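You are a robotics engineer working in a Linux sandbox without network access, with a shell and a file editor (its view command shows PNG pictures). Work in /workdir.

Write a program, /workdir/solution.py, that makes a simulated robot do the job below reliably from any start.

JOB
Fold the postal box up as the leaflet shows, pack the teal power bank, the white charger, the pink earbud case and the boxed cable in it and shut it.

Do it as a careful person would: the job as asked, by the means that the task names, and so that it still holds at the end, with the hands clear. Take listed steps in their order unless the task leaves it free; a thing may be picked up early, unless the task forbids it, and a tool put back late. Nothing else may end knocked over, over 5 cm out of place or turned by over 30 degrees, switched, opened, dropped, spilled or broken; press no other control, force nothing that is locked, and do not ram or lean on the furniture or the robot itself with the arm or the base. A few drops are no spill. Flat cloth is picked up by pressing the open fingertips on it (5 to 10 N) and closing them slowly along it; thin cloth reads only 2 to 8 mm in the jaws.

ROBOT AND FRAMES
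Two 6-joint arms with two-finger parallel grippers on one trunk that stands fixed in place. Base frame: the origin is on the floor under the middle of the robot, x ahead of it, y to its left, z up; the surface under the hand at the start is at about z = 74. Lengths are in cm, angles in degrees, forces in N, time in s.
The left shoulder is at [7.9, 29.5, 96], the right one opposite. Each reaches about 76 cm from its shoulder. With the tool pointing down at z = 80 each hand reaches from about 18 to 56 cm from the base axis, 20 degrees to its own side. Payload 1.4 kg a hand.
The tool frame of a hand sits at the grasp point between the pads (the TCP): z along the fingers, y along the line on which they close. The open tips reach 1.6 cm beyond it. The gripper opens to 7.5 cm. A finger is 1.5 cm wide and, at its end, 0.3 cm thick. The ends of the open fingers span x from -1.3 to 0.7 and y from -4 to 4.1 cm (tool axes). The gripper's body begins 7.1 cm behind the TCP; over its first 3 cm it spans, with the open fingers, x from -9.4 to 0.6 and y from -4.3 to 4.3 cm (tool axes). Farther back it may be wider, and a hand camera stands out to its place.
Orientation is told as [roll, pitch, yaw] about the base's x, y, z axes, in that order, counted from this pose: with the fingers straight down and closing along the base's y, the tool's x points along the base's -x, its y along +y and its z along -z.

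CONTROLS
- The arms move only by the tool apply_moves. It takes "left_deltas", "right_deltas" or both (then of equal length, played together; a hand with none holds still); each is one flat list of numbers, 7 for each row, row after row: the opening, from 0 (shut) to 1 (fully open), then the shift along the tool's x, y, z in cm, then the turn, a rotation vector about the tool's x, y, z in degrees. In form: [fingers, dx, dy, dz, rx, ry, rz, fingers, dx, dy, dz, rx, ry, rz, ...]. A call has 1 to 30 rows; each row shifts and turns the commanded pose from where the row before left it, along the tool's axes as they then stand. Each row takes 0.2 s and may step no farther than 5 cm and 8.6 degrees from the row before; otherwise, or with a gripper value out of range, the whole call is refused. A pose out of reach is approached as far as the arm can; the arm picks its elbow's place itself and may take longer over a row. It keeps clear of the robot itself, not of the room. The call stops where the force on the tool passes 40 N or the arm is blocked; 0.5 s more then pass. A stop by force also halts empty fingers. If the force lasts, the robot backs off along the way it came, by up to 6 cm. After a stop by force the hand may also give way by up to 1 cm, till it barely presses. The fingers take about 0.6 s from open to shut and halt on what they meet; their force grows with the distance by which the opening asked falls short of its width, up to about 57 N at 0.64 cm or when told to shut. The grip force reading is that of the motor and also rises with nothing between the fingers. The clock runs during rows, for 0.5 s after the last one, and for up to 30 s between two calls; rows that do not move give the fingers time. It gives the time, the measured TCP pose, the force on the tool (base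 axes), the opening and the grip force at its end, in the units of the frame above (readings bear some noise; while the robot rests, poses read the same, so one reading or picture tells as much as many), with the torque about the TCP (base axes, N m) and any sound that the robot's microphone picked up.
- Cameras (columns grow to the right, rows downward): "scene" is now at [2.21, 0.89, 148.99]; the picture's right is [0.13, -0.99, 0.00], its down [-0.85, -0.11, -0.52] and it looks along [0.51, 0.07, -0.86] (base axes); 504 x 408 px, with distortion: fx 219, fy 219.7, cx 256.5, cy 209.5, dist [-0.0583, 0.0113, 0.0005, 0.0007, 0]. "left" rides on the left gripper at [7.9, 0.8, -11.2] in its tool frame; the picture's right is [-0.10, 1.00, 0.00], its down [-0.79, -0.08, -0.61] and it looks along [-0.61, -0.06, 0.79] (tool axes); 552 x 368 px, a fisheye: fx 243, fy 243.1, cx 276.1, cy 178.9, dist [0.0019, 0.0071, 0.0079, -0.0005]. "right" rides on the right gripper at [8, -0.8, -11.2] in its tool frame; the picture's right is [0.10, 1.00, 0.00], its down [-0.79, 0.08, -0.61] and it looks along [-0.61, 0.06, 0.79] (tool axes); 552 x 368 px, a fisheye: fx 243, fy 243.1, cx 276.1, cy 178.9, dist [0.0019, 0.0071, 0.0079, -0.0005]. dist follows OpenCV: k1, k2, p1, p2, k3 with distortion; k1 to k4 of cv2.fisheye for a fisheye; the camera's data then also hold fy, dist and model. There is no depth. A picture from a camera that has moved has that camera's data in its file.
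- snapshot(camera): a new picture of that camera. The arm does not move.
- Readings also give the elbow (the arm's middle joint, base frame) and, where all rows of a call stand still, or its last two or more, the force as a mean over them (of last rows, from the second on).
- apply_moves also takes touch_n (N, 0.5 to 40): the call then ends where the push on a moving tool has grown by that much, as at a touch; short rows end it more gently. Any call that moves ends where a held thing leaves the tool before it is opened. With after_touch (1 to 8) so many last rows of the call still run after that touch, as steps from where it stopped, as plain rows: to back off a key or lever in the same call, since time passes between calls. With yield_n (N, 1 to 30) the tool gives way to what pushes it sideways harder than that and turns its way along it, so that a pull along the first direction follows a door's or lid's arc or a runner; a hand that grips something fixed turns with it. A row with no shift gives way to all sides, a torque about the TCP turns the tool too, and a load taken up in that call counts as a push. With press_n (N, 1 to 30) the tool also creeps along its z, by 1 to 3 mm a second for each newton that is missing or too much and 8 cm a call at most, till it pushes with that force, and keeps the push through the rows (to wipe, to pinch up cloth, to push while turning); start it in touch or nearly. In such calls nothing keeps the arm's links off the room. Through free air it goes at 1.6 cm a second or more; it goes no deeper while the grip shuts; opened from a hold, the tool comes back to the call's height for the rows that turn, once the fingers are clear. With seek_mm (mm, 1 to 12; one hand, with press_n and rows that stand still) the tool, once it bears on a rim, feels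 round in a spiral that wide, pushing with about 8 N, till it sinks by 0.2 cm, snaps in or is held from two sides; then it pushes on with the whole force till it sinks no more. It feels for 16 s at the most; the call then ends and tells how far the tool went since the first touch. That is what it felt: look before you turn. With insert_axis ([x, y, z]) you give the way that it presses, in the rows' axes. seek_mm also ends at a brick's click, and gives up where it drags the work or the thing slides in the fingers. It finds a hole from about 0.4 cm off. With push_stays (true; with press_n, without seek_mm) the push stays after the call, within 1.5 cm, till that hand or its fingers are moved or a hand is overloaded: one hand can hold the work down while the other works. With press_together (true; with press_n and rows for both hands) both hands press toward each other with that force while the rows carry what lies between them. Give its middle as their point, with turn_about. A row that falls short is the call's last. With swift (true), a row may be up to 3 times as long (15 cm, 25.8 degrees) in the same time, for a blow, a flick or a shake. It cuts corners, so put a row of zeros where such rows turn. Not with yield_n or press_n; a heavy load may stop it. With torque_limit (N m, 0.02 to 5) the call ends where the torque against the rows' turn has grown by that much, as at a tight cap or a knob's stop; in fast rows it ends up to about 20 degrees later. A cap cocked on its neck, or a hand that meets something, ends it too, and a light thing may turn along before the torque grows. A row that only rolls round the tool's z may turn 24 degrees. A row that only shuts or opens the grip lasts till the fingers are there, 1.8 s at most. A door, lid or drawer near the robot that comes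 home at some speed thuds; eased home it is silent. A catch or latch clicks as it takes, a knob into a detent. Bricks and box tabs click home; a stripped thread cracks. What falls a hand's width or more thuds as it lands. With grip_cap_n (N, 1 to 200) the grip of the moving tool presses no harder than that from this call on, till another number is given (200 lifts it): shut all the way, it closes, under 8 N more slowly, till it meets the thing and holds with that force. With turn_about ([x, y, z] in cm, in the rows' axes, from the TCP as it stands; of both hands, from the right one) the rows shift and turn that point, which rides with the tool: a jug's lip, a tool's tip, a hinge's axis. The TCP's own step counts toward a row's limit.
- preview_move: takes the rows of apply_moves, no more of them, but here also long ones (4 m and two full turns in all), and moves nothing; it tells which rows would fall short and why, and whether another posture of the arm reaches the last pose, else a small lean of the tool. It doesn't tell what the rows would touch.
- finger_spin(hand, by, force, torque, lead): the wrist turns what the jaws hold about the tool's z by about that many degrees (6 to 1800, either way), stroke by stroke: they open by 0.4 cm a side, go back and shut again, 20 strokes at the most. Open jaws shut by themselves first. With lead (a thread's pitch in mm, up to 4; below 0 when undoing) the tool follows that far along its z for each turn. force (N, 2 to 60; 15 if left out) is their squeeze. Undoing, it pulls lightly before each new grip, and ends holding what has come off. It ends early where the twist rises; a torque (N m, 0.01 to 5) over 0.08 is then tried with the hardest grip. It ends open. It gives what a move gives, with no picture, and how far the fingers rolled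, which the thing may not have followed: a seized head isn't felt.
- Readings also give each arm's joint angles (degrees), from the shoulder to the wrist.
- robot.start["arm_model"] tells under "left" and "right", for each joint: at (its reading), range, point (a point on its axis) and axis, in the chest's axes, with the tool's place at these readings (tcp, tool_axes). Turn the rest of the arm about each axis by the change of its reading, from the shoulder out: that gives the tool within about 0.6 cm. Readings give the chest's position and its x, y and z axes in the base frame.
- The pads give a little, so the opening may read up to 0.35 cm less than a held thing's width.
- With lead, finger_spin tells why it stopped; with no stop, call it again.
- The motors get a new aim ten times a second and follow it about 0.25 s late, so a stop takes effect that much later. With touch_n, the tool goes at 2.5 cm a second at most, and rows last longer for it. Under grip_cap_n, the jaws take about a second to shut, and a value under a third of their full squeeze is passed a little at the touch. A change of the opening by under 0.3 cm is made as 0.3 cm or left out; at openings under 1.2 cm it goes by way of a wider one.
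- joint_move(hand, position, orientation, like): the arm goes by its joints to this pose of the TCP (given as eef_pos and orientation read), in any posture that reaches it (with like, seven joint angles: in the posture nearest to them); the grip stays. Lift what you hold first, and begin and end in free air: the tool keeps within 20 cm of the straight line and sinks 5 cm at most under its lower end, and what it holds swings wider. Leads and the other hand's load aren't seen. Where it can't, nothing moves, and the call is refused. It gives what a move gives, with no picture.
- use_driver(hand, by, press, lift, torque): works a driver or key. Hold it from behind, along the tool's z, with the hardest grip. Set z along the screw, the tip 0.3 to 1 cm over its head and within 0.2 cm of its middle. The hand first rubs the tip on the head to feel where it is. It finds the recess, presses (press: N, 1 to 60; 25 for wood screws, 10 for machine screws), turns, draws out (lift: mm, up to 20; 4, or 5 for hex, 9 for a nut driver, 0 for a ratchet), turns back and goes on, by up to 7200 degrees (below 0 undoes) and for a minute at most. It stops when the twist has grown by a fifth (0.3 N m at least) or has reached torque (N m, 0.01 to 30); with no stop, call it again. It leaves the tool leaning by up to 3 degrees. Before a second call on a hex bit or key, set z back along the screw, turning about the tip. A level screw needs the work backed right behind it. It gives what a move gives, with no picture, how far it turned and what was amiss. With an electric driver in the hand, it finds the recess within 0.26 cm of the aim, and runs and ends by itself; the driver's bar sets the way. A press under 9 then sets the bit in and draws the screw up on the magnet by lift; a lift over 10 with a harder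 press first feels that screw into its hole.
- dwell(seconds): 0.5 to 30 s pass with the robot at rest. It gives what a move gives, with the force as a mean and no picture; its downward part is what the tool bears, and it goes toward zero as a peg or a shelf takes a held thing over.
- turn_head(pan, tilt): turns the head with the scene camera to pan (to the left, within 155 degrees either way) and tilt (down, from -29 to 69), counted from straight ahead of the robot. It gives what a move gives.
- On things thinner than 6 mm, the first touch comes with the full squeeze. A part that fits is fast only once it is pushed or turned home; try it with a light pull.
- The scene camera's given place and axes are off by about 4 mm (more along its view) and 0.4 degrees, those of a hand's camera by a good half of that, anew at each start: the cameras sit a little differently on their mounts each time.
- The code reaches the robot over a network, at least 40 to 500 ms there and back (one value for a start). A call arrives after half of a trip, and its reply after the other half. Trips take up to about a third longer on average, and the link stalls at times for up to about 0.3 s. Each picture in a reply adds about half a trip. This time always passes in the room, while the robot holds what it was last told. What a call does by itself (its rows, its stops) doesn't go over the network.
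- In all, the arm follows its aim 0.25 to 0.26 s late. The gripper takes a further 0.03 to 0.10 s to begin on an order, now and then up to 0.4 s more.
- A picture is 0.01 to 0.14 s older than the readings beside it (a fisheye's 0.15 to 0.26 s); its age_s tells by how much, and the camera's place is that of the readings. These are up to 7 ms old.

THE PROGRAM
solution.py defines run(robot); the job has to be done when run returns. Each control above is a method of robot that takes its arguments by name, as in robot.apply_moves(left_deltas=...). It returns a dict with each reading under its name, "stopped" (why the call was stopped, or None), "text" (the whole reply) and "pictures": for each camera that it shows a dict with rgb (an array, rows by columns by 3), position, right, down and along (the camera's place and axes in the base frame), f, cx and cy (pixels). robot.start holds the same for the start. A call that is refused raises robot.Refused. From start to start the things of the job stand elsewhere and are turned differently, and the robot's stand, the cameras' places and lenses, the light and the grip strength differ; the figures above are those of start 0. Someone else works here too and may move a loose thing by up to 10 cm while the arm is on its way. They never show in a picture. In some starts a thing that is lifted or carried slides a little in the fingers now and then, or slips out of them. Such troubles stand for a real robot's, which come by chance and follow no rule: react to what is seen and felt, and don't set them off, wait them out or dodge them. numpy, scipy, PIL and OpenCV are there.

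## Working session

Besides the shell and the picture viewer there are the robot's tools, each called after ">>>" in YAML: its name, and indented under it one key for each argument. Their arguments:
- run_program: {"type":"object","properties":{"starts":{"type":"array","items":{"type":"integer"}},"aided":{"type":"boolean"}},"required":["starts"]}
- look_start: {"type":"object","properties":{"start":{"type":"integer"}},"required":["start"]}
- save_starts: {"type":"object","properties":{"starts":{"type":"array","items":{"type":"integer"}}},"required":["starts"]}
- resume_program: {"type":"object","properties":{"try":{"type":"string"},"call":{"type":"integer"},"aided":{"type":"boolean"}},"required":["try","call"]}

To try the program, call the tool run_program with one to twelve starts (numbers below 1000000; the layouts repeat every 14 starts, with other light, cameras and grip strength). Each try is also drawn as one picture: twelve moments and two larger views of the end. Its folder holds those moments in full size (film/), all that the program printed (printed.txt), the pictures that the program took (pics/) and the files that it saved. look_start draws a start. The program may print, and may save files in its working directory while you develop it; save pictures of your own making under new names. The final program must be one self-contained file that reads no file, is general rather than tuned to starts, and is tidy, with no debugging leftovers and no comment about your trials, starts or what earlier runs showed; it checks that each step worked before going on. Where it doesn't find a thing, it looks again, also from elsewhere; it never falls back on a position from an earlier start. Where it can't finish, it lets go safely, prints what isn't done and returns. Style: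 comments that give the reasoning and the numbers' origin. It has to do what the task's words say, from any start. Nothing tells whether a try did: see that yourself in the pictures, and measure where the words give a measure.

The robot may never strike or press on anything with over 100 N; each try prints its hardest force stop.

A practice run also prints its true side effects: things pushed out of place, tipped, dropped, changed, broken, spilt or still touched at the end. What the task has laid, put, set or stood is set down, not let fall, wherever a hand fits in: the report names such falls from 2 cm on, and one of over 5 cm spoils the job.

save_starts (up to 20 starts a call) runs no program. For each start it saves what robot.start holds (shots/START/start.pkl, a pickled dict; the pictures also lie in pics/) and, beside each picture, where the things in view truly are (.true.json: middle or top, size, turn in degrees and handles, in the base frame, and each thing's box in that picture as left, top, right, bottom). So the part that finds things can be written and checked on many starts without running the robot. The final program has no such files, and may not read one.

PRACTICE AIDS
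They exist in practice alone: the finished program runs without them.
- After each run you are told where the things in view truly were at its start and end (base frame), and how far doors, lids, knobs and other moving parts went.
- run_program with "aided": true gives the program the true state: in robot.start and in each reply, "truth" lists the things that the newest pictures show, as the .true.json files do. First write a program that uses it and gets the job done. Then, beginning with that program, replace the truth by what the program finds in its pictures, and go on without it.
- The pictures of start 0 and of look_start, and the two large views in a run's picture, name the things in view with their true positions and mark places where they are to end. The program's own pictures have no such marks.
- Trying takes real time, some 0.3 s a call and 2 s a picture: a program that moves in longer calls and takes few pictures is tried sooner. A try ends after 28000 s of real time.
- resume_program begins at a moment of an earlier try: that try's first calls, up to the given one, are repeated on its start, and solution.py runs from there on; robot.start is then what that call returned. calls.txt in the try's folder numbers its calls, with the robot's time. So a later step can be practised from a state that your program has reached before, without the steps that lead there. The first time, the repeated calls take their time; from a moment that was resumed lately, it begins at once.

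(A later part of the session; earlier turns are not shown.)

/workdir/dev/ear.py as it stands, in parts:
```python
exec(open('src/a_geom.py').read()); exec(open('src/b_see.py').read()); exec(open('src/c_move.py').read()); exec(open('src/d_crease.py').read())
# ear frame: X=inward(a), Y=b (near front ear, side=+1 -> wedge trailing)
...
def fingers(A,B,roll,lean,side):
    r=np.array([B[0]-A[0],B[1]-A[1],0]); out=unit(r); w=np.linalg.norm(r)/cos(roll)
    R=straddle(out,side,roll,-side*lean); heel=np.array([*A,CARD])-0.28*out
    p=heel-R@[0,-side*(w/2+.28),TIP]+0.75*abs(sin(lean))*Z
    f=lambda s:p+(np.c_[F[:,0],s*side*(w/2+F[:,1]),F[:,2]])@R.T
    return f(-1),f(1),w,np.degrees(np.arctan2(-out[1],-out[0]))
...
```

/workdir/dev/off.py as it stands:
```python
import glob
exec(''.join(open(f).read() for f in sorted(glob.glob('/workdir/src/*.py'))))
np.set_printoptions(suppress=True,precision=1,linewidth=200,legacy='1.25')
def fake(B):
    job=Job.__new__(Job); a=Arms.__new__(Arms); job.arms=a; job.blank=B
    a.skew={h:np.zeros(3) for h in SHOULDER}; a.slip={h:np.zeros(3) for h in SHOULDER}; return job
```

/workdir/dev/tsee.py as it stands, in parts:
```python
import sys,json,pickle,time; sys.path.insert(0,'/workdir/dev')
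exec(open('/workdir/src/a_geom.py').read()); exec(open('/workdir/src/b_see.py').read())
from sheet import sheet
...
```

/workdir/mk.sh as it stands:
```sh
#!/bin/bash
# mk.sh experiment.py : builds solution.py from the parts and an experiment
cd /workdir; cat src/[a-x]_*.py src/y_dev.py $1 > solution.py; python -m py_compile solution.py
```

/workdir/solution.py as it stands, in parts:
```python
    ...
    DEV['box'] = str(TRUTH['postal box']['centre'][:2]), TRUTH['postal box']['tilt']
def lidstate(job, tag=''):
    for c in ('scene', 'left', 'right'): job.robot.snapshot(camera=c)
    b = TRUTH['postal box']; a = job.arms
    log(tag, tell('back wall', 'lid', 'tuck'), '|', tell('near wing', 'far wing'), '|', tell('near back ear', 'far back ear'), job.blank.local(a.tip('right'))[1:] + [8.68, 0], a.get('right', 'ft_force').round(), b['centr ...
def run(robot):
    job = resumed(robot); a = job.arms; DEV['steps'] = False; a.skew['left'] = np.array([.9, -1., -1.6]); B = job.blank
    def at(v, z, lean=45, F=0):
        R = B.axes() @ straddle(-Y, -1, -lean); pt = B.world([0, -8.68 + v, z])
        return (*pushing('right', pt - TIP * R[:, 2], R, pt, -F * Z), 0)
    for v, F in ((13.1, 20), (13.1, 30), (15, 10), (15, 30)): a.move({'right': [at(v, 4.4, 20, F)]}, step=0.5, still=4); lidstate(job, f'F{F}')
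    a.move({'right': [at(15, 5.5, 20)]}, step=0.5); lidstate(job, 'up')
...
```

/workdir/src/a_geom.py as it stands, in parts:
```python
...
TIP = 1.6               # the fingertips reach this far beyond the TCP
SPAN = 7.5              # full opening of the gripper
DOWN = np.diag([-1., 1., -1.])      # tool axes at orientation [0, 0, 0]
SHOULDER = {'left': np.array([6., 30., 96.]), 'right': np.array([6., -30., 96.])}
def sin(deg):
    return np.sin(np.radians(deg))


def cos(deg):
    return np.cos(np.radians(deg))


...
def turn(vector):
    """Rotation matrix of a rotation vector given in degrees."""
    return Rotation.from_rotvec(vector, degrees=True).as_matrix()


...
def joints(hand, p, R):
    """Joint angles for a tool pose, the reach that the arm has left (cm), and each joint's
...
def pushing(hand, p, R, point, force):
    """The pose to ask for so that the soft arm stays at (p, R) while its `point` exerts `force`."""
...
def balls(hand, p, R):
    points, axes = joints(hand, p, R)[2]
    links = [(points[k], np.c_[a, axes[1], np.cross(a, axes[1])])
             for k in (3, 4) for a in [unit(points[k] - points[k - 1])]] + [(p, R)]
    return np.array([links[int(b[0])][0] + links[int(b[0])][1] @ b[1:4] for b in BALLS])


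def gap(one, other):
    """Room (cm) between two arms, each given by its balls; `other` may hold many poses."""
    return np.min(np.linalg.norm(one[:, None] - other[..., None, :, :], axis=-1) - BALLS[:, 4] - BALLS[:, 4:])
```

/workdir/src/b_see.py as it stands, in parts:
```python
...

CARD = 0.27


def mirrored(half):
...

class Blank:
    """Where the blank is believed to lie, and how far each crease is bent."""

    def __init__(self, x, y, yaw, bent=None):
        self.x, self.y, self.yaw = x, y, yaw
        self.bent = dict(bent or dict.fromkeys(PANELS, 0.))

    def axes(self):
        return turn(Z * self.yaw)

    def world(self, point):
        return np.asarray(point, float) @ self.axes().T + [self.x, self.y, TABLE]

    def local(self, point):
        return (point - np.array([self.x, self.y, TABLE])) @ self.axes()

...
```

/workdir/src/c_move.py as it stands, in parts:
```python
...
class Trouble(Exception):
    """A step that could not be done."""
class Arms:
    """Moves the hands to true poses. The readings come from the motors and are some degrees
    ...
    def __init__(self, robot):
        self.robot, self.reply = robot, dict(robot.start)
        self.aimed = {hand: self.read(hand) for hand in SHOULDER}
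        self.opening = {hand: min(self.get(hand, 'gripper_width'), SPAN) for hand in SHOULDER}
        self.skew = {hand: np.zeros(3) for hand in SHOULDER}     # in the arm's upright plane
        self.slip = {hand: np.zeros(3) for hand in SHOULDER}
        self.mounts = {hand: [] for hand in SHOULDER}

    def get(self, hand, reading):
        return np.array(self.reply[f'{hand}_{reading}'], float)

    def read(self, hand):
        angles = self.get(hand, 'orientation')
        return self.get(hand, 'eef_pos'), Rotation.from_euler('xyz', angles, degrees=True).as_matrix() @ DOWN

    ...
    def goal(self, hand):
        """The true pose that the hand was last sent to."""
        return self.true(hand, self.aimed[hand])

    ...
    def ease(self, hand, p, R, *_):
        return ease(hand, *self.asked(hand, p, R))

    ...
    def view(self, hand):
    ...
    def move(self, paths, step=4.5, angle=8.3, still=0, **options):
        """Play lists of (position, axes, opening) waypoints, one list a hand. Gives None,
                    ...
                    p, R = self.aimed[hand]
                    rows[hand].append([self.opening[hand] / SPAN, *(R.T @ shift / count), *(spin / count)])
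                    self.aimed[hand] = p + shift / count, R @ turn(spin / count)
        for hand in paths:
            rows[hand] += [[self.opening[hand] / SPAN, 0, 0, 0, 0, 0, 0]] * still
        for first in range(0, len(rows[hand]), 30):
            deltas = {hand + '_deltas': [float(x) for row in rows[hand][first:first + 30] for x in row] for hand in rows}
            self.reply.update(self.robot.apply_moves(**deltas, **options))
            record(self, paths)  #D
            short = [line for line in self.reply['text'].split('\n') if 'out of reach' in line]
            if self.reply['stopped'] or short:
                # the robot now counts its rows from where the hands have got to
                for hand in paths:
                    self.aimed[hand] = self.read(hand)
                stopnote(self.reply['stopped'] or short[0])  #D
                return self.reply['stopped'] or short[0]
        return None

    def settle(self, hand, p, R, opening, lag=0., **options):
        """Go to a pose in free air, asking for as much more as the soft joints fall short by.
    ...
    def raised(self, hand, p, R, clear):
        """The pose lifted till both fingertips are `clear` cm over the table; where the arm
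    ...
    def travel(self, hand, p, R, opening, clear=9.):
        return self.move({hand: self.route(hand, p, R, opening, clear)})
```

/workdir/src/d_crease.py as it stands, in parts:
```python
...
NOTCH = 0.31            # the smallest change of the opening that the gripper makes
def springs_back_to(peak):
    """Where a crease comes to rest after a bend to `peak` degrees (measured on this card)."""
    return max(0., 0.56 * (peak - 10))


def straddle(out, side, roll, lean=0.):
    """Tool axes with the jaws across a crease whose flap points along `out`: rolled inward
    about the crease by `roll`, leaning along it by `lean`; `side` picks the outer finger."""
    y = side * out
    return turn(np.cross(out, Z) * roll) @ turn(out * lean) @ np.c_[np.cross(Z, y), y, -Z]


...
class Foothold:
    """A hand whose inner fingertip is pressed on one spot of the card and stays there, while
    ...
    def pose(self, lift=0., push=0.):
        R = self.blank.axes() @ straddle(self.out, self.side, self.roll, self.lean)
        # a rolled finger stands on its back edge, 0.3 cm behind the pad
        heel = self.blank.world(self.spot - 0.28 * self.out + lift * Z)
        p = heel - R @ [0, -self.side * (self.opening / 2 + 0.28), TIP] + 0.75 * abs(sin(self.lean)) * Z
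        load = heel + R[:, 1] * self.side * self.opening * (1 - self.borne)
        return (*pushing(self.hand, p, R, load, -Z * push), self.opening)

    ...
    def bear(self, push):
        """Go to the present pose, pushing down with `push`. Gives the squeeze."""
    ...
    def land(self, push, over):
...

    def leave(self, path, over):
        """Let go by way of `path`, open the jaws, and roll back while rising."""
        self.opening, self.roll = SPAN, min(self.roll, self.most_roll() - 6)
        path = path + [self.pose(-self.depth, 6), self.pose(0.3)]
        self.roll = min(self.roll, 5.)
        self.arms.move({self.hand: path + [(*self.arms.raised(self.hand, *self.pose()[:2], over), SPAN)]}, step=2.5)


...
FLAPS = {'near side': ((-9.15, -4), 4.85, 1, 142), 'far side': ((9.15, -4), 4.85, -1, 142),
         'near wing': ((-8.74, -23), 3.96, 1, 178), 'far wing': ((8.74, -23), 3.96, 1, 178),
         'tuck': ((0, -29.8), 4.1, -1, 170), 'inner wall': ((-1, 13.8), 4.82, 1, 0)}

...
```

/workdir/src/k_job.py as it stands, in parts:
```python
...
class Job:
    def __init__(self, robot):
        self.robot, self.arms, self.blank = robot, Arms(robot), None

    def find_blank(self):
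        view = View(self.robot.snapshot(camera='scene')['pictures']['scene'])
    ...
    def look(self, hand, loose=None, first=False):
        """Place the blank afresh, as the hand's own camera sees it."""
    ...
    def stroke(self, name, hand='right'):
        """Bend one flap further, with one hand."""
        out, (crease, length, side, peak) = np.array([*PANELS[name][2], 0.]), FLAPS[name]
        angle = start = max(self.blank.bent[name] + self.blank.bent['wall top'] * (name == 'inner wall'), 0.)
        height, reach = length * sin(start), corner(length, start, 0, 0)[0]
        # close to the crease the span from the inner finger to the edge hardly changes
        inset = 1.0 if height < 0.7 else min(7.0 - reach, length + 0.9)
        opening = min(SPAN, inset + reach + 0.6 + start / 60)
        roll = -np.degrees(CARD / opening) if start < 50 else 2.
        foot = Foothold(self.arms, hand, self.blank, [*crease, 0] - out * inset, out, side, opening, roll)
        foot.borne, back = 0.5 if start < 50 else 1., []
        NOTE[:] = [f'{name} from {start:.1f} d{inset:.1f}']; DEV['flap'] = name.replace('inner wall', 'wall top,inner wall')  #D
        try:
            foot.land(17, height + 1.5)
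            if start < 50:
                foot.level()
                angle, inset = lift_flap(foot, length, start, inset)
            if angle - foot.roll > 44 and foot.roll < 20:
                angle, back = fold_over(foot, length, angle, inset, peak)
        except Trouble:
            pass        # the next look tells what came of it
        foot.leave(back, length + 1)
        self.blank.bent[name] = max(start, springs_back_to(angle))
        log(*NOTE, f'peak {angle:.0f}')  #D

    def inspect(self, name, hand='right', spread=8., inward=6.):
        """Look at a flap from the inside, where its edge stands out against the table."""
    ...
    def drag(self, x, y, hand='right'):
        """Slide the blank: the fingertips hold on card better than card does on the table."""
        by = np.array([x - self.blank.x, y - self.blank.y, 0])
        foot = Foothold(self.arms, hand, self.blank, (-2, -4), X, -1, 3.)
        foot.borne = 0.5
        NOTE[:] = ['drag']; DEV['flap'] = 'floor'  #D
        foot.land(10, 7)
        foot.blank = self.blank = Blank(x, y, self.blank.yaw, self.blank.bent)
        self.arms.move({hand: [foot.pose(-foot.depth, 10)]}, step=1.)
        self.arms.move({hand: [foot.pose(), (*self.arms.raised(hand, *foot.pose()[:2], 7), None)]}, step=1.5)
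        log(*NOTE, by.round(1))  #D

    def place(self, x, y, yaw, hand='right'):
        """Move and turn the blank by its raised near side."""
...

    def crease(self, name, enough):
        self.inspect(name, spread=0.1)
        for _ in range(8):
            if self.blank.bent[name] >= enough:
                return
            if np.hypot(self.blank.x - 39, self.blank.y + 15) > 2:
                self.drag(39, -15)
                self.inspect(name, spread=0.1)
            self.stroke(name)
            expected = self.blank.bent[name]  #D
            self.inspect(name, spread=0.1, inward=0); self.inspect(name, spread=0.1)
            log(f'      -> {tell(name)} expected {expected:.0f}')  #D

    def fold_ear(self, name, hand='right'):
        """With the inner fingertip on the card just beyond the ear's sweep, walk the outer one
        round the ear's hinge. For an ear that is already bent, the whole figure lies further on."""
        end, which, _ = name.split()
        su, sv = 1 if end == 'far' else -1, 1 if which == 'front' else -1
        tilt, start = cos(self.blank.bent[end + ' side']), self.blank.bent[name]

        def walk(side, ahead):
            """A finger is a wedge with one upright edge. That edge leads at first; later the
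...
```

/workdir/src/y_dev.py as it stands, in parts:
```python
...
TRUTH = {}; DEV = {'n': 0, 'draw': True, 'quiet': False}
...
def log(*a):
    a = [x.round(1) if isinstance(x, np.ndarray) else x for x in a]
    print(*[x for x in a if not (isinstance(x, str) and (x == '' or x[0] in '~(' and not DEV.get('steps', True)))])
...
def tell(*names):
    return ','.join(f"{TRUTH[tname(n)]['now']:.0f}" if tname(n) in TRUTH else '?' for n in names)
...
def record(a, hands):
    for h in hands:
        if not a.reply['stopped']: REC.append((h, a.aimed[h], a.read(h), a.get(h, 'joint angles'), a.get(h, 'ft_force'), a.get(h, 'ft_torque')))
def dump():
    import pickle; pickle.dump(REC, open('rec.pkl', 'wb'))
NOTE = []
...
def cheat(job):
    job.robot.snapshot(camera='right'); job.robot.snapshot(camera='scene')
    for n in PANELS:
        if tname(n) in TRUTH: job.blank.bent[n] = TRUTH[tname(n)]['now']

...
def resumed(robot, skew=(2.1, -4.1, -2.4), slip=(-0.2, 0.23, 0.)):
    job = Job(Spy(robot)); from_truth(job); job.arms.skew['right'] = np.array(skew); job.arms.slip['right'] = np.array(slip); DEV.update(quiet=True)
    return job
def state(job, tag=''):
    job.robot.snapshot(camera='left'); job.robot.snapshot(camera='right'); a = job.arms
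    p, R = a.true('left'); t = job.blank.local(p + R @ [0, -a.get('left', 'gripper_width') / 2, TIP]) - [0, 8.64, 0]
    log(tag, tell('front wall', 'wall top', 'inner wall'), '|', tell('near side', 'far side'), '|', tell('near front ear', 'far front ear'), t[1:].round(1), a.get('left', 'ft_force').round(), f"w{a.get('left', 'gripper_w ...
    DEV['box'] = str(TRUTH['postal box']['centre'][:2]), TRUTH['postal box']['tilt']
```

```bash
cd /workdir; python - <<'E'
s=open('src/d_crease.py').read()
s=s.replace("'tuck': ((0, -29.8), 4.1, -1, 170)","'tuck': ((0, -29.8), 4.1, -1, 104)")
s=s.replace("178), 'far wing': ((8.74, -23), 3.96, 1, 178)","172), 'far wing': ((8.74, -23), 3.96, 1, 172)")
s=s.replace('''    return max(0., 0.56 * (peak - 10))''','''    return max(0., 0.64 * (peak - 17))''')
s=s.replace('''    def leave(self, path, over):''','''    def rise(self, over):
        self.arms.move({self.hand: [self.pose(0.3), (*self.arms.raised(self.hand, *self.pose()[:2], over), None)]}, step=2.5)

    def leave(self, path, over):''')
open('src/d_crease.py','w').write(s)
s=open('src/c_move.py').read()
s=s.replace('''        self.mounts = {hand: [] for hand in SHOULDER}
''','''        self.mounts = {hand: [] for hand in SHOULDER}
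        self.clicks = 0
''')
s=s.replace('''            record(self, paths)  #D
''','''            self.clicks += sum(line.count('click') for line in self.reply['text'].split('\\n') if 'heard' in line)
''')
open('src/c_move.py','w').write(s)
s=open('src/k_job.py').read()
s=s.replace('''        self.robot, self.arms, self.blank = robot, Arms(robot), None
''','''        self.robot, self.arms, self.blank = robot, Arms(robot), None
        self.spot = None        # where on the table the folding is done
''')
s=s.replace('''        self.arms.move({hand: [foot.pose(), (*self.arms.raised(hand, *foot.pose()[:2], 7), None)]}, step=1.5)
''','''        foot.rise(7)
''')
a=s.index("    def crease(self"); b=s.index("    def fold_ear")
s=s[:a]+'''    def angle(self, name):
        return self.blank.bent[name] + self.blank.bent['wall top'] * (name == 'inner wall')

    def crease(self, name, enough):
        """Bend a flap stroke by stroke till it stays at `enough` degrees."""
        self.inspect(name, spread=0.1)
        for _ in range(10):
            if self.angle(name) >= enough:
                return
            if np.hypot(*(self.spot - [self.blank.x, self.blank.y])) > 2.5:
                self.drag(*self.spot)
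                self.inspect(name, spread=0.1)
            self.stroke(name)
            expected = self.blank.bent[name]  #D
            self.inspect(name, spread=0.1)
            log(f'      -> {self.angle(name):.0f} expected {expected:.0f}')  #D
        if self.angle(name) < enough:
            raise Trouble(f'the {name} does not stay bent')

    def park(self, hand):
        self.arms.travel(hand, np.array([30., 1.1 * SHOULDER[hand][1], 93.]), DOWN, SPAN)

'''+s[b:]
s=s.replace("angle = start = max(self.blank.bent[name] + self.blank.bent['wall top'] * (name == 'inner wall'), 0.)","angle = start = max(self.angle(name), 0.)")
s=s.replace('''        self.blank.bent[name] = max(start, springs_back_to(angle))
''','''        self.blank.bent[name.replace('inner wall', 'wall top')] = max(start, springs_back_to(angle))
''')
open('src/k_job.py','w').write(s)
E
cat > src/m_fold.py <<'E'

    # ------------------------------------------------------------ folding up

    def finger(self, hand, blank, point, lean, opening, which=0, force=(0, 0, 0)):
        """A pose with the jaws along the box and the fingers leaning toward its front by `lean`,
        such that a fingertip (`which`: -1 the back one, 1 the front one) is at a point of the box."""
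        R = blank.axes() @ straddle(Y, 1, lean)
        tip = blank.world(point)
        return (*pushing(hand, tip - R @ [0, which * opening / 2, TIP], R, tip, blank.axes() @ force), opening)

    def bring(self, x, y, yaw):
        for _ in range(3):
            self.inspect('near side', spread=0.1)
            if np.hypot(x - self.blank.x, y - self.blank.y) < 1.5 and abs(yaw - self.blank.yaw) < 3:
                return
            self.place(x, y, yaw)
        self.inspect('near side', spread=0.1)

    def fold_ears(self, which, enough):
        for end in ('near', 'far'):
            name = f'{end} {which} ear'
            for tries in range(5):
                self.inspect(end + ' side', spread=0.1, inward=9)
                if self.blank.bent[name] >= enough:
                    break
                if tries == 4:
                    raise Trouble(f'the {name} does not stay in')
                self.fold_ear(name)

    def raise_front(self):
        """While the right hand holds the floor down, a left fingertip goes in under the
        lifted inner wall and swings the front wall up."""
        self.inspect('far side', spread=0.1, inward=9)
        foot = Foothold(self.arms, 'right', self.blank, (-2, 1), Y, 1, 0., 20)
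        foot.land(24, 7)

        def at(ahead, z, lean=-60, force=(0, 0, 0)):
            return self.finger('left', self.blank, [-2.5, FRONT + ahead, z], lean, SPAN, 1, force)

        self.arms.travel('left', *at(9.8, 7.8, -25))
        self.look('left', first=True)
        self.arms.move({'left': [at(11, 5, -55)]})
        self.look('left')
        self.arms.move({'left': [at(12, 2), at(12, 0.4)]}, step=1.5)
        swing = [at(4 * cos(a), 4 * sin(a), force=(0, -6 * sin(a), 6 * cos(a))) for a in (20, 45, 70, 90)]
        self.arms.move({'left': [at(4.2, 0.4)] + swing}, step=1, still=2)
        state(self, 'up')  #D
        self.arms.move({'left': [at(4 * cos(a), 4 * sin(a)) for a in (70, 50, 35)] + [at(9, 5)]}, step=1)
        self.arms.move({'left': [at(12, 6, -35)]})
        foot.rise(7)
        self.blank.bent['front wall'] = 40.
        cheat(self); state(self, 'rest')  #D

    def stand(self, blank, end):
        """Hold a side wall upright: the jaws close on it till its ear's tip meets the floor."""
        su = 1 if end == 'far' else -1
        foot = Foothold(self.arms, 'right', blank, (su * 4.65, -6), su * X, -su, SPAN, 3., su * 12)
        NOTE[:] = ['stand']; DEV['flap'] = end + ' side'  #D
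        foot.land(20, 6.5)
        foot.opening = 5.4
        for _ in range(7):
            if foot.bear(20) > 4:
                break
            foot.opening -= NOTCH
        log(*NOTE)  #D
        return foot

    def roll_front(self):
        """Roll the inner wall over the ears and press its tabs into the floor. The ears only lie
        low enough while both sides stand upright: the right hand sets the far one, the half
        rolled wall then keeps it there, and the right hand goes on to the near one."""
        self.inspect('far side', spread=0.1, inward=9)
        right = self.blank
        foot = self.stand(right, 'far')

        def at(ahead, z, lean, opening, press=0):
            return self.finger('left', self.blank, [-2.5, FRONT + ahead, z], -lean, opening, -1, (0, 0, -press))

        self.arms.travel('left', *at(6, 10, 35, SPAN))
        self.look('left')
        self.arms.move({'left': [at(7, 7, 45, 4)]})
        self.arms.move({'left': [at(3, 6.5, 45, 4), at(0.5, 7.2, 45, 4), at(-1.7, 7.2, 45, 4), at(-2.6, 6.5, 45, 4),
                                 at(-3, 5.9, 40, 4)]}, step=0.7, still=2)
        state(self, 'over')  #D
        before = self.arms.tip('left')
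        foot.opening = SPAN
        self.arms.move({'right': [foot.pose(-foot.depth, foot.push)]}, still=2)
        foot.rise(6.5)
        # let go, the box slides back before the left hand, by as much as that hand follows
        slid = self.blank.axes()[:, 1] * ((self.arms.tip('left') - before) @ self.blank.axes()[:, 1])
        self.blank, right = (Blank(b.x + slid[0], b.y + slid[1], b.yaw, b.bent) for b in (self.blank, right))
        state(self, 'slid')  #D
        foot = self.stand(right, 'near')
        foot.opening += 1.5
        foot.bear(20)
        state(self, 'near')  #D
        for step in ((-3, 5.2, 27, 3.8), (-3.1, 4.2, 15, 3.5), (-3.1, 3.2, 5, 3.5), (-3.1, 2, 2, 3.5), (-3.1, 1.2, 2, 3.5)):
            self.arms.move({'left': [at(*step, 8)]}, step=1)
            state(self, step[:2])  #D
        for opening in (2.4, 1.8, 1.3, 0.6):
            self.arms.move({'left': [at(min(0.2 - opening, -0.7), 1.1, 2, opening)]}, step=1, still=2)
            state(self, opening)  #D
        self.arms.clicks = 0
        self.arms.move({'left': [at(-0.7, 1.1, 2, 0.6), at(-0.7, 0.5, 2, 0.6, 22)]}, step=0.4, still=2)
        state(self, 'down')  #D
        self.arms.move({'left': [at(-1.9, 0.9, 2, 3)]}, still=3)
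        self.arms.move({'left': [at(-1.9, 7, 5, 3)]}, step=1.5)
        for ahead in (-0.7, -1.1, -0.3):
            if self.arms.clicks:
                break
            self.arms.move({'left': [at(ahead, 6.5, 5, 0)]}, still=3)
            self.arms.move({'left': [at(ahead, 5, 5, 0, 12), at(ahead, 7, 5, 0)]}, step=0.5)
            state(self, 'press')  #D
        self.arms.move({'left': [at(6, 10, 35, SPAN)]})
        foot.opening = SPAN
        self.arms.move({'right': [foot.pose(-foot.depth, foot.push)]}, still=2)
        foot.rise(7)
        cheat(self); state(self, 'free')  #D

    def fold_front(self):
        self.crease('inner wall', 13)
        self.fold_ears('front', 62)
        for _ in range(4):
            if self.blank.bent['front wall'] < 28:
                self.raise_front()
            if self.blank.bent['front wall'] >= 28:
                self.roll_front()
            self.park('left')
            if self.blank.bent['front wall'] > 84:
                return
        raise Trouble('the front wall does not lock')

    def behind(self, angle, lean=45.):
        """The shut right hand with its tip on a circle of 18 cm round the back wall's foot."""
        return self.finger('right', self.blank, [0, BACK - 18 * cos(angle), 18 * sin(angle)], lean, 0)

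    def raise_back(self):
        """Lift the lid by its tuck flap as far as the wrist goes, then get behind it and push
        the back wall upright. The left hand holds the floor down."""
        self.inspect('tuck', spread=0.1)
        blank, tuck = self.blank, self.blank.bent['tuck']
        foot = Foothold(self.arms, 'left', blank, (-2, 3.5), Y, 1, 0., -25)
        foot.land(18, 7)

        def grip(angle, out, opening):
            S, pivot = turn(-X * angle), np.array([0, BACK, CARD / 2])
            point = [-2.5, -29.8 - (3.4 + out) * cos(tuck), (3.4 + out) * sin(tuck)]
            return blank.world(pivot + S @ (point - pivot)), blank.axes() @ S @ straddle(Y, 1, 90 - tuck), opening

        top = max(a for a in range(40, 86, 5) if a == 40 or self.arms.ease('right', *grip(a, 0, 0)) > 6)
        self.arms.travel('right', *grip(0, 3.5, 2.5), clear=6)
        self.arms.move({'right': [grip(0, 0, 2.5)]}, step=1.5)
        self.arms.move({'right': [grip(0, 0, 0)]}, still=3)
        self.arms.move({'right': [grip(a, 0, 0) for a in np.linspace(5, top, 12)]}, step=1.5)
        lidstate(self, top)  #D
        self.arms.move({'right': [grip(a, 0, 0) for a in np.linspace(top, 0.38 * top, 8)]}, step=1.5)
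        self.arms.move({'right': [grip(0.38 * top, 0, 3)]}, still=2)
        self.arms.move({'right': [grip(0.38 * top, 4, 3)]}, step=1.5)
        lidstate(self, 'free')  #D
        self.arms.move({'right': [self.finger('right', blank, [0, BACK - r, z], lean, 0)
                                  for r, z, lean in ((27, 15, 30), (26, 5, 60))]})
        self.arms.move({'right': [self.behind(12, 60)]}, step=1.5)
        lidstate(self, 'under')  #D
        self.arms.move({'right': [self.behind(a, max(45, 65 - a / 2)) for a in range(25, 110, 12)]}, step=1.5, still=2)
        lidstate(self, 'up')  #D
        self.arms.move({'right': [self.behind(a) for a in range(97, 24, -12)]}, step=2)
        foot.rise(9)
        lidstate(self, 'rest')  #D

    def shut(self):
        blank = self.blank

        def lid(slope, push=0):
            point = [0, BACK + 13.1 * cos(slope), 5.1 + 13.1 * sin(slope)]
            return self.finger('right', blank, point, min(45, 20 + 0.8 * slope), 0, force=(0, 0, -push))

        def tuck(v, z):
            return self.finger('left', blank, [0, v, z], -40, 0)

        self.arms.travel('left', *tuck(14, 10)[:2], SPAN)
        self.look('left')
        blank, left = blank, self.blank
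        self.arms.move({'right': [self.behind(a) for a in range(28, 101, 12)] + [lid(e) for e in (60, 45, 30, 22, 17.5)]}, step=1.5)
        lidstate(self, 'low')  #D
        blank = left
        lag = self.arms.settle('left', *tuck(11, 9.4))
        for v, z in ((9.2, 8.8), (8.4, 7.9), (7.6, 7.4), (6.8, 7.3)):
            lag = self.arms.settle('left', *tuck(v, z), lag)
            lidstate(self, (v, z))  #D
        p, R, _ = tuck(6.9, 6.2)
        self.arms.move({'left': [(p + lag, R, 0)], 'right': [lid(10)]}, step=0.4)
        lidstate(self, 'in')  #D
        self.arms.move({'left': [tuck(9.5, 7), tuck(14, 10)]}, step=1.5)
        lidstate(self, 'left off')  #D
        self.arms.move({'right': [lid(5), lid(0), lid(-2, 15)]}, step=0.5, still=3)
        lidstate(self, 'pressed')  #D
        self.arms.move({'right': [lid(2), lid(10), lid(40)]}, step=1)
        lidstate(self, 'off')  #D
E
cat > src/p_pack.py <<'E'

    # ------------------------------------------------------------ packing

    def locate(self, name):
        self.robot.snapshot(camera='scene'); t = TRUTH[name]  #D
        return np.array(t['centre']), t['yaw'] + 90  #D

    def draw_nearer(self, name, centre, yaw):
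        """Hook a leaning finger over a thing's far top edge and slide it toward the shoulder."""
        (length, width, height), away = ITEMS[name][0], (centre - SHOULDER['left']) * [1, 1, 0]
        out, depth = max(((turn(Z * (yaw + a))[:, 0], width if a % 180 else length) for a in range(0, 360, 90)), key=lambda way: way[0] @ away)
        hook = centre + (height / 2 - 0.6) * Z + (depth / 2 + 1.2) * out
        poses = [(hook - TIP * R[:, 2], R) for lean in (50, 57, 64) for side in (1, -1) for R in [straddle(out, side, lean)]]
        p, R = max(poses, key=lambda pose: min(8, *(self.arms.ease('left', pose[0] + up * Z, pose[1]) for up in (0, 3))))
        far = min(16., np.linalg.norm(away) - 46)
        self.arms.travel('left', p + 3 * Z, R, 0, clear=5)
        lag = self.arms.settle('left', p + 2 * Z, R, 0)
        path = [(*pushing('left', p - d * out + lag, R, hook - d * out, -9 * Z), 0) for d in np.linspace(0, far, 5)]
        self.arms.move({'left': [(p + lag, R, 0)] + path}, step=0.8)
        self.arms.move({'left': [(p - (far - 1) * out + 5 * Z, R, 0)]}, step=2)

    def pack_one(self, name):
        (length, width, height), (u, v, facing) = ITEMS[name]

        def over(point, heading, rise):
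            """The wedge-shaped fingers fit between the walls best when pitched by 20 degrees."""
            R = turn(Z * (heading - 180)) @ turn(-Y * 20) @ DOWN
            return point + rise * Z - TIP * R[:, 2], R

        for _ in range(3):
            centre, yaw = self.locate(name)
            foot = centre - (height / 2 - 0.55) * Z
            room, heading = max((min(self.arms.ease('left', *over(foot, k, r)) for r in (0, 6)), k) for k in (yaw, yaw + 180))
            if room > 4:
                break
            self.draw_nearer(name, centre, yaw)
        a = self.arms
        a.travel('left', *over(foot, heading, 6), SPAN, clear=7)
        keep(self, name + ' above')  #D
        lag = a.settle('left', *over(foot, heading, 2.5), SPAN)
        keep(self, name + ' close')  #D
        a.settle('left', *over(foot, heading, 0), SPAN, lag)
        p, R = a.goal('left')
        a.move({'left': [(p, R, 0)]}, still=6, grip_cap_n=22)
        a.move({'left': [(p + 3 * Z, R, 0)]}, step=1.5)
        slot, heading = self.blank.world([u, v, CARD + 0.55]), facing + self.blank.yaw
        a.travel('left', *over(slot, heading, 6.5), 0, clear=7.3)
        keep(self, name + ' over')  #D
        lag = a.settle('left', *over(slot, heading, 5.5), 0)
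        a.settle('left', *over(slot, heading, 0.2), 0, lag)
        p, R = a.goal('left')
        a.move({'left': [(p, R, width + 0.7)]}, still=3)
        a.move({'left': [(p + 7 * Z, R, None)]}, step=1.5)
        a.move({'left': [(p + 7 * Z, R, SPAN)]}, grip_cap_n=200)
        keep(self, name + ' left')  #D
        log(name, self.blank.local(self.locate(name)[0]))  #D

    def pack(self):
        for name in sorted(ITEMS, key=lambda name: np.linalg.norm(self.locate(name)[0] - SHOULDER['left'])):
            self.pack_one(name)
E
python - <<'E'
s=open('/workdir/src/b_see.py').read()
s=s.replace("CARD = 0.27\n","CARD = 0.27\nFRONT, BACK = 8.64, -8.68       # the floor's creases\n")
s=s.replace("class Blank:",'''# Length, width and height of the things to pack, and their places on the box's floor: u, v and
# the heading of the long side. These keep clear of the wings and the tuck flap, which come
# down inside the walls, and leave gaps for the fingers.
ITEMS = {'teal power bank': ((9.2, 5.6, 2.0), (2.7, -3.7, 180)), 'white charger': ((7.4, 3.6, 2.0), (-4.9, -3.7, 90)),
         'pink earbud case': ((5.6, 4.4, 2.1), (-4, 3.2, 180)), 'boxed cable': ((7.0, 4.8, 1.8), (3.5, 2.9, 180))}


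class Blank:''')
open('/workdir/src/b_see.py','w').write(s)
s=open('/workdir/src/y_dev.py').read()
s+='''
def lidstate(job, tag=''):
    for c in ('scene', 'left', 'right'): job.robot.snapshot(camera=c)
    b = TRUTH['postal box']; a = job.arms
    log(tag, tell('back wall', 'lid', 'tuck'), '|', tell('near wing', 'far wing'), '|', tell('near back ear', 'far back ear'), a.get('right', 'ft_force').round(), a.get('left', 'ft_force').round(), b['centre'][:2], round(b['yaw'] % 360 - 180), b['tilt'] or '')
def keep(job, tag):
    import pickle
    v = job.arms.view('left'); DEV['n'] += 1
    pickle.dump(dict(picture=v.picture, tool=v.tool, opening=v.opening, skew=v.skew, slip=v.slip, mount=v.mount, tag=tag, truth=dict(TRUTH), blank=vars(job.blank)), open(f"i{DEV['n']:03d}.pkl", 'wb'))
'''
open('/workdir/src/y_dev.py','w').write(s)
E
cat > tmp/e.py <<'E'
def run(robot):
    job = resumed(robot); a = job.arms; DEV['steps'] = False; a.skew['left'] = np.array([.9, -1., -1.6]); DEV['maxstops'] = 4
    job.blank.bent.update({'front wall': 89, 'wall top': 83, 'inner wall': 96, 'near front ear': 90, 'far front ear': 90})
    job.spot = np.array([39., -13.]); job.park('left')
    job.bring(39, -13, -5); job.crease('tuck', 44)
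    for n in ('near wing', 'far wing'): job.crease(n, 88)
    job.bring(39, -13, -5); job.fold_ears('back', 86)
    job.bring(37, -8, 0); job.raise_back(); log('calls', job.robot.calls)
    job.pack(); log('calls', job.robot.calls); job.shut()
    robot.dwell(seconds=10); lidstate(job, 'later')
E
./mk.sh tmp/e.py; cat > tmp/r.py <<'E'
exec(open('dev/off.py').read())
for xy in ((37,-8),(41,-8),(37,-12)):
  B=Blank(*xy,0); j=fake(B); tuck=55
  def grip(angle,out,opening):
    S, pivot = turn(-X * angle), np.array([0, BACK, CARD / 2])
    point = [-2.5, -29.8 - (3.4 + out) * cos(tuck), (3.4 + out) * sin(tuck)]
    return B.world(pivot + S @ (point - pivot)), B.axes() @ S @ straddle(Y, 1, 90 - tuck), opening
  print([round(ease('right',*grip(a,0,0)[:2])) for a in range(0,100,10)], grip(0,0,0)[1][:,2], [round(ease('right',*j.finger('right', B, [0, BACK - r, z], lean, 0)[:2])) for r, z, lean in ((27, 15, 30), (26, 5, 60))],[round(ease('right',*j.behind(a,max(45,65-a/2))[:2])) for a in range(12,110,12)])
  f=Foothold(j.arms,'left',B,(-2,3.5),Y,1,0.,-25); L=balls('left',*f.pose()[:2])
  print('  gap',[round(gap(L,balls('right',*grip(a,0,0)[:2]))) for a in range(0,100,10)],[round(gap(L,balls('right',*j.behind(a)[:2]))) for a in (85,97,109)])
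E
python tmp/r.py
```

```text
[33, 35, 35, 32, 27, 20, 10, -2, -17, -36] [ 0.   0.6 -0.8] [4, -13] [10, 15, 19, 19, 21, 24, 29, 35, 43]
  gap [33, 31, 29, 26, 22, 18, 14, 10, 5, -1] [14, 11, 8]
[28, 31, 31, 29, 24, 17, 8, -5, -23, -6] [ 0.   0.6 -0.8] [-2, -2] [4, 10, 15, 16, 17, 20, 25, 31, 38]
  gap [33, 31, 29, 26, 23, 19, 15, 11, 5, -1] [14, 11, 8]
[26, 30, 32, 31, 28, 22, 14, 3, -10, -26] [ 0.   0.6 -0.8] [-3, -1] [1, 7, 11, 12, 14, 16, 21, 28, 36]
  gap [33, 31, 29, 26, 22, 18, 14, 10, 5, 0] [14, 11, 8]
```

```bash
cd /workdir; cat > tmp/r.py <<'E'
exec(open('dev/off.py').read())
for xy in ((37,-8),(41,-8),(37,-12)):
  B=Blank(*xy,0); j=fake(B)
  for pitch in (-20,0,20,35):
    o=[]
    for r,z,lean in ((27,15,30),(25,8,45),(25,4,45),(25,4,55),(18,3,45),(18,3,55)):
        R=B.axes()@straddle(Y,1,lean,-pitch); p=B.world([0,BACK-r,z])-TIP*R[:,2]; o.append(round(ease('right',p,R)))
    print(xy,pitch,o,R[:,2],joints('right',p,R)[0])
E
python tmp/r.py
```

```text
(37, -8) -20 [-22, -21, -16, -2, 0, -11] [-0.3  0.8 -0.5] [-22.9  77.3  52.3  99.2  54.8 -49.7]
(37, -8) 0 [4, 5, 11, -2, 26, 15] [ 0.   0.8 -0.6] [-29.   60.1  82.   72.6  44.2 -44. ]
(37, -8) 20 [27, 31, 37, 24, 40, 32] [ 0.3  0.8 -0.5] [-34.6  46.3 107.8  41.9  34.1 -32.7]
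(37, -8) 35 [44, 33, 33, 27, 34, 26] [ 0.6  0.7 -0.5] [-38.2  38.4 127.6   9.6  28.1 -16.9]
(41, -8) -20 [-10, -11, -11, -19, -14, -4] [-0.3  0.8 -0.5] [-21.1  95.6  13.8 118.5  53.5 -48.2]
(41, -8) 0 [-2, -1, 5, -11, 21, 10] [ 0.   0.8 -0.6] [-26.5  66.6  67.6  78.3  42.8 -41. ]
(41, -8) 20 [27, 30, 36, 24, 40, 31] [ 0.3  0.8 -0.5] [-31.2  50.1  99.2  41.9  33.3 -26.8]
(41, -8) 35 [45, 34, 34, 26, 36, 27] [ 0.6  0.7 -0.5] [-34.   41.3 121.5   5.2  28.7  -8.2]
(37, -12) -20 [-3, -4, -4, -14, -8, -21] [-0.3  0.8 -0.5] [-27.4  85.   36.5 109.2  58.3 -53.2]
(37, -12) 0 [-3, -4, 2, -14, 18, 6] [ 0.   0.8 -0.6] [-33.7  65.4  71.4  81.6  47.  -49.3]
(37, -12) 20 [21, 21, 28, 14, 41, 34] [ 0.3  0.8 -0.5] [-39.6  51.5  97.5  53.8  35.8 -41. ]
(37, -12) 35 [40, 34, 34, 28, 34, 26] [ 0.6  0.7 -0.5] [-43.6  43.  116.8  25.8  28.2 -28.4]
```

```bash
cd /workdir; python - <<'E'
s=open('src/m_fold.py').read()
s=s.replace("which=0, force=(0, 0, 0)):","which=0, force=(0, 0, 0), pitch=0.):").replace("R = blank.axes() @ straddle(Y, 1, lean)\n","R = blank.axes() @ straddle(Y, 1, lean, -pitch)\n")
s=s.replace("18 * sin(angle)], lean, 0)","18 * sin(angle)], lean, 0, pitch=20)")
s=s.replace("[0, BACK - r, z], lean, 0)\n","[0, BACK - r, z], lean, 0, pitch=20)\n").replace("((27, 15, 30), (26, 5, 60))","((28, 15, 30), (26, 4, 55))").replace("self.behind(12, 60)]","self.behind(8, 55)]").replace("max(45, 65 - a / 2)","max(45, 60 - a / 2)")
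s=s.replace("force=(0, 0, -push))\n\n        def tuck","force=(0, 0, -push), pitch=min(20, slope / 2))\n\n        def tuck")
open('src/m_fold.py','w').write(s)
E
./mk.sh tmp/e.py
```

```text
(no output)
```

>>> resume_program:
  try: "runs/061_start0"
  call: 1039
  aided: true

```text
start 0: the program crashed; ended at 1283 s after 543 calls; force stops 1, the hardest at 40 N; side effects: none; picture: runs/072_start0/film.png
truly, at the start (base frame, cm): postal box middle [42.1, -12.9, 74.1], turned 176.0 degrees; teal power bank middle [62.7, 11.8, 75.7], turned 148.0 degrees; postal box inside top [42.0, -13.1, 74.3], turned 176.0 degrees; white charger middle [55.9, 16.0, 75.7], turned 148.0 degrees; pink earbud case middle [49.6, 20.0, 75.7], turned 148.0 degrees; boxed cable middle [42.8, 24.2, 75.6], turned 148.0 degrees; postal box right side middle [30.5, -12.1, 74.1], turned to 0.0 degrees (shut 90.0, open 0.0); postal box right front ear middle [31.3, -0.9, 74.1], turned to -0.0 degrees (shut 90.0, open 0.0); postal box front wall middle [42.8, -1.8, 74.1], turned to -0.0 degrees (shut 90.0, open 0.0); postal box wall top middle [43.0, 0.9, 74.1], turned to -0.0 degrees (shut 90.0, open 0.0); postal box inner wall middle [43.2, 3.6, 74.1], turned to 0.0 degrees (shut 90.0, open 0.0); postal box right back ear middle [29.8, -23.1, 74.1], turned to 0.0 degrees (shut 90.0, open 0.0); postal box back wall middle [41.3, -23.9, 74.1], turned to -0.0 degrees (shut 90.0, open 0.0); work tray middle [52.9, 18.4, 74.3], turned 148.0 degrees; postal box left side middle [53.6, -13.7, 74.1], turned to 0.0 degrees (shut 90.0, open 0.0); postal box left front ear middle [54.4, -2.5, 74.1], turned to -0.0 degrees (shut 90.0, open 0.0)
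truly, at the end (base frame, cm): postal box middle [37.5, -12.4, 74.2], turned 172.0 degrees; teal power bank middle [62.7, 11.8, 75.7], turned 148.0 degrees; postal box inside top [37.5, -12.6, 74.3], turned 172.0 degrees; white charger middle [55.9, 16.0, 75.7], turned 148.0 degrees; pink earbud case middle [49.6, 20.0, 75.7], turned 148.0 degrees; boxed cable middle [42.8, 24.2, 75.6], turned 148.0 degrees; postal box lid middle [34.5, -33.8, 74.1], turned to 0.0 degrees (shut 90.0, open 0.0); postal box left lid wing middle [44.5, -35.5, 75.4], turned to 42.8 degrees (shut 90.0, open 0.0); postal box lid flap middle [33.2, -43.1, 75.7], turned to 50.6 degrees (shut 90.0, open 0.0); postal box right lid wing middle [26.1, -33.0, 76.0], turned to 97.0 degrees (shut 90.0, open 0.0); postal box back wall middle [36.0, -23.4, 74.2], turned to -0.0 degrees (shut 90.0, open 0.0); postal box left back ear middle [45.1, -24.6, 76.5], turned to -0.4 degrees (shut 90.0, open 0.0); postal box right back ear middle [26.9, -22.1, 76.5], turned to 0.2 degrees (shut 90.0, open 0.0); postal box left side middle [46.6, -13.7, 76.6], turned to 88.8 degrees (shut 90.0, open 0.0); postal box right side middle [28.4, -11.2, 76.6], turned to 88.8 degrees (shut 90.0, open 0.0); postal box inner wall middle [38.6, -4.5, 76.7], turned to 96.1 degrees (shut 90.0, open 0.0)
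truly, parts that move: postal box right side turns from 90 (shut) to 0 (open) degrees: 0 at the start, 0 to 140.5 on the way, 88.8 at the end; postal box right front ear turns from 90 (shut) to 0 (open) degrees: -0 at the start, -12.7 to 141 on the way, 89.6 at the end; postal box front wall turns from 90 (shut) to 0 (open) degrees: -0 at the start, -0.2 to 90.7 on the way, 89.4 at the end; postal box wall top turns from 90 (shut) to 0 (open) degrees: -0 at the start, -0.1 to 98.8 on the way, 82.8 at the end; postal box inner wall turns from 90 (shut) to 0 (open) degrees: 0 at the start, -1.3 to 108.3 on the way, 96.1 at the end; postal box right back ear turns from 90 (shut) to 0 (open) degrees: 0 at the start, -12.7 to 0.3 on the way, 0.2 at the end; postal box back wall turns from 90 (shut) to 0 (open) degrees: -0 at the start, -0.2 to 0.3 on the way, -0 at the end; postal box left side turns from 90 (shut) to 0 (open) degrees: 0 at the start, 0 to 137.5 on the way, 88.8 at the end
tuck from 0.0 d1.0 z0.1 peak 18
      -> 5 expected 1
tuck from 5.3 d1.0 z0.1 peak 30
      -> 10 expected 8
tuck from 9.7 d1.0 z0.2 peak 30
      -> 13 expected 10
tuck from 12.9 d3.0 z0.2 peak 80
      -> 31 expected 40
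tuck from 31.0 d3.4 z0.2 peak 104
      -> 51 expected 56
near wing from 0.3 d1.0 z0.1 peak 36
      -> 12 expected 12
near wing from 11.7 d3.1 z-0.1 peak 86
      -> 26 expected 44
near wing from 26.3 d3.4 z0.0 peak 86
      -> 33 expected 44
near wing from 33.3 d3.6 z0.0 peak 154
      -> 80 expected 87
near wing from 80.3 d4.9 z0.0 peak 172
      -> 98 expected 99
far wing from 0.4 d1.0 z0.1 peak 23
      -> 5 expected 4
far wing from 5.2 d1.0 z0.1 peak 34
      -> 9 expected 11
far wing from 8.7 d1.0 z0.0 peak 21
      -> 10 expected 9
far wing from 9.6 d1.0 z0.1 peak 21
      -> 9 expected 10
far wing from 9.4 d1.0 z0.2 peak 29
      -> 10 expected 9
far wing from 9.7 d1.0 z0.1 peak 33
      -> 15 expected 10
far wing from 14.7 d3.1 z0.1 peak 79
      -> 22 expected 40
far wing from 21.9 d3.3 z0.0 peak 86
      -> 28 expected 44
far wing from 28.4 d3.5 z0.0 peak 86
      -> 34 expected 44
far wing from 33.9 d3.6 z0.0 peak 86
      -> 43 expected 44
Traceback (most recent call last):
  File "solution.py", line 1259, in run
    for n in ('near wing', 'far wing'): job.crease(n, 88)
                                        ~~~~~~~~~~^^^^^^^
  File "solution.py", line 846, in crease
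    raise Trouble(f'the {name} does not stay bent')
<run_path>.Trouble: the far wing does not stay bent
```

```bash
cd /workdir; tail -1 runs/072_start0/calls.txt; sed -i 's/for _ in range(10):/for _ in range(18):/' src/k_job.py; sed -i "s/job.park('left')$//; s/    job.bring(39, -13, -5); job.crease('tuck', 44)//; s/for n in ('near wing', 'far wing')/for n in ('far wing',)/" tmp/e.py; sed -i 's/-13.\]); $/-13.])/' tmp/e.py; ./mk.sh tmp/e.py
```

```text
1582 1282.5 s snapshot
```

>>> resume_program:
  try: "runs/072_start0"
  call: 1582
  aided: true

```text
start 0: the program ran to its end; ended at 1747 s after 397 calls; force stops 0; side effects: return box lid is still touched; picture: runs/073_start0/film.png
truly, at the start (base frame, cm): postal box middle [42.1, -12.9, 74.1], turned 176.0 degrees; teal power bank middle [62.7, 11.8, 75.7], turned 148.0 degrees; postal box inside top [42.0, -13.1, 74.3], turned 176.0 degrees; white charger middle [55.9, 16.0, 75.7], turned 148.0 degrees; pink earbud case middle [49.6, 20.0, 75.7], turned 148.0 degrees; boxed cable middle [42.8, 24.2, 75.6], turned 148.0 degrees; postal box right side middle [30.5, -12.1, 74.1], turned to 0.0 degrees (shut 90.0, open 0.0); postal box right front ear middle [31.3, -0.9, 74.1], turned to -0.0 degrees (shut 90.0, open 0.0); postal box front wall middle [42.8, -1.8, 74.1], turned to -0.0 degrees (shut 90.0, open 0.0); postal box wall top middle [43.0, 0.9, 74.1], turned to -0.0 degrees (shut 90.0, open 0.0); postal box inner wall middle [43.2, 3.6, 74.1], turned to 0.0 degrees (shut 90.0, open 0.0); postal box right back ear middle [29.8, -23.1, 74.1], turned to 0.0 degrees (shut 90.0, open 0.0); postal box back wall middle [41.3, -23.9, 74.1], turned to -0.0 degrees (shut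 90.0, open 0.0); work tray middle [52.9, 18.4, 74.3], turned 148.0 degrees; postal box left side middle [53.6, -13.7, 74.1], turned to 0.0 degrees (shut 90.0, open 0.0); postal box left front ear middle [54.4, -2.5, 74.1], turned to -0.0 degrees (shut 90.0, open 0.0)
truly, at the end (base frame, cm): postal box middle [36.1, -8.6, 74.1], turned 179.0 degrees; teal power bank middle [38.8, -12.4, 75.3], turned 90.0 degrees; postal box inside top [36.1, -8.8, 74.3], turned 179.0 degrees; white charger middle [31.7, -12.6, 75.3], turned 0.0 degrees; pink earbud case middle [32.3, -5.5, 75.3], turned 90.0 degrees; boxed cable middle [39.6, -5.8, 75.2], turned 90.0 degrees; postal box lid flap middle [36.1, -2.9, 89.4], turned to -8.7 degrees (shut 90.0, open 0.0); postal box lid middle [36.0, -11.1, 83.5], turned to 63.4 degrees (shut 90.0, open 0.0); postal box right lid wing middle [27.6, -9.7, 82.1], turned to 96.8 degrees (shut 90.0, open 0.0); postal box wall top middle [36.2, -0.2, 79.0], turned to 88.8 degrees (shut 90.0, open 0.0); postal box front wall middle [36.2, 0.1, 76.6], turned to 89.4 degrees (shut 90.0, open 0.0); postal box left lid wing middle [44.6, -9.9, 82.1], turned to 94.8 degrees (shut 90.0, open 0.0); postal box inner wall middle [36.2, -0.6, 76.6], turned to 90.4 degrees (shut 90.0, open 0.0); postal box right side middle [26.9, -8.5, 76.6], turned to 89.3 degrees (shut 90.0, open 0.0); postal box left side middle [45.2, -8.7, 76.6], turned to 89.3 degrees (shut 90.0, open 0.0); postal box back wall middle [36.0, -17.6, 76.5], turned to 82.6 degrees (shut 90.0, open 0.0)
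truly, parts that move: postal box right side turns from 90 (shut) to 0 (open) degrees: 0 at the start, 0 to 89.3 on the way, 89.3 at the end; postal box right front ear turns from 90 (shut) to 0 (open) degrees: -0 at the start, -0 to 89.6 on the way, 89.6 at the end; postal box front wall turns from 90 (shut) to 0 (open) degrees: -0 at the start, -0 to 89.4 on the way, 89.4 at the end; postal box wall top turns from 90 (shut) to 0 (open) degrees: -0 at the start, -0 to 88.8 on the way, 88.8 at the end; postal box inner wall turns from 90 (shut) to 0 (open) degrees: 0 at the start, 0 to 96.3 on the way, 90.4 at the end; postal box right back ear turns from 90 (shut) to 0 (open) degrees: 0 at the start, 0 to 172 on the way, 89 at the end; postal box back wall turns from 90 (shut) to 0 (open) degrees: -0 at the start, -0.5 to 90.5 on the way, 82.6 at the end; postal box left side turns from 90 (shut) to 0 (open) degrees: 0 at the start, 0 to 89.3 on the way, 89.3 at the end
drag z-0.3 [ 2.1 -1.5  0. ]
far wing from 42.7 d4.0 z0.0 peak 159
      -> 81 expected 91
far wing from 80.5 d4.9 z0.1 peak 173
      -> 95 expected 100
near back ear side 1 8 [ -3.  -10.8] z0.0 -> 73,89
near back ear side -1 10 [-5.2 -3. ] z-0.4 -> 94,89
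far back ear side 1 10 [  3.  -10.8] z0.4 -> 81,89
far back ear side -1 10 [ 2.7 -6.8] z0.2 -> 86,89
60 6,26,55 | 97,95 | 94,86 [-0. -2.  0.] [ 2.  3. 19.] [36.2, -6.2] 0
free 6,4,42 | 97,95 | 94,86 [-0. -0. -2.] [ 1.  3. 19.] [36.2, -6.3] 0
under 6,5,42 | 97,95 | 94,86 [ 0. -1. -2.] [ 1.  3. 18.] [36.2, -6.3] 0
up 6,22,41 | 97,95 | 94,86 [-0.  0.  1.] [ 0.  4. 20.] [36.2, -6.3] 0
rest 6,8,41 | 97,95 | 94,86 [-0.  0.  1.] [ 0. -1. -0.] [36.1, -6.3] 0
calls 243
boxed cable [3.6 3.4 1.2]
pink earbud case [-3.6  3.7  1.3]
white charger [-4.3 -3.2  1.3]
teal power bank [ 2.8 -3.1  1.3]
calls 351
low 90,70,41 | 97,95 | 94,86 [-3. -1.  2.] [1. 0. 1.] [36.1, -6.3] 0
(9.2, 8.8) 87,75,53 | 97,95 | 94,86 [-0. -0.  0.] [-1.  2. -0.] [36.1, -6.4] 0
(8.4, 7.9) 86,77,61 | 97,95 | 89,86 [ 0. -0.  0.] [-2.  3.  1.] [36.1, -6.8] 0
(7.6, 7.4) 86,78,63 | 97,95 | 89,86 [-0. -1.  1.] [-2.  2.  1.] [36.1, -7.6] 0
(6.8, 7.3) 86,79,62 | 97,95 | 89,86 [-0.  0.  0.] [-1.  1.  0.] [36.1, -8.5] -1
in 87,85,50 | 97,95 | 89,86 [-1.  0.  1.] [1. 0. 1.] [36.1, -8.6] -1
left off 87,84,42 | 97,95 | 89,86 [-1. -1. -0.] [ 1. -0. -2.] [36.1, -8.6] -1
pressed 89,92,-56 | 97,95 | 90,86 [ 2. -3. 18.] [ 0.  0. -1.] [36.1, -8.6] -1
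off 83,64,-9 | 97,95 | 89,86 [ 0.  0. -0.] [-0. -0. -0.] [36.1, -8.6] -1
later 83,63,-9 | 97,95 | 89,86 [ 0.  0. -0.] [-0. -0. -0.] [36.1, -8.6] -1
```

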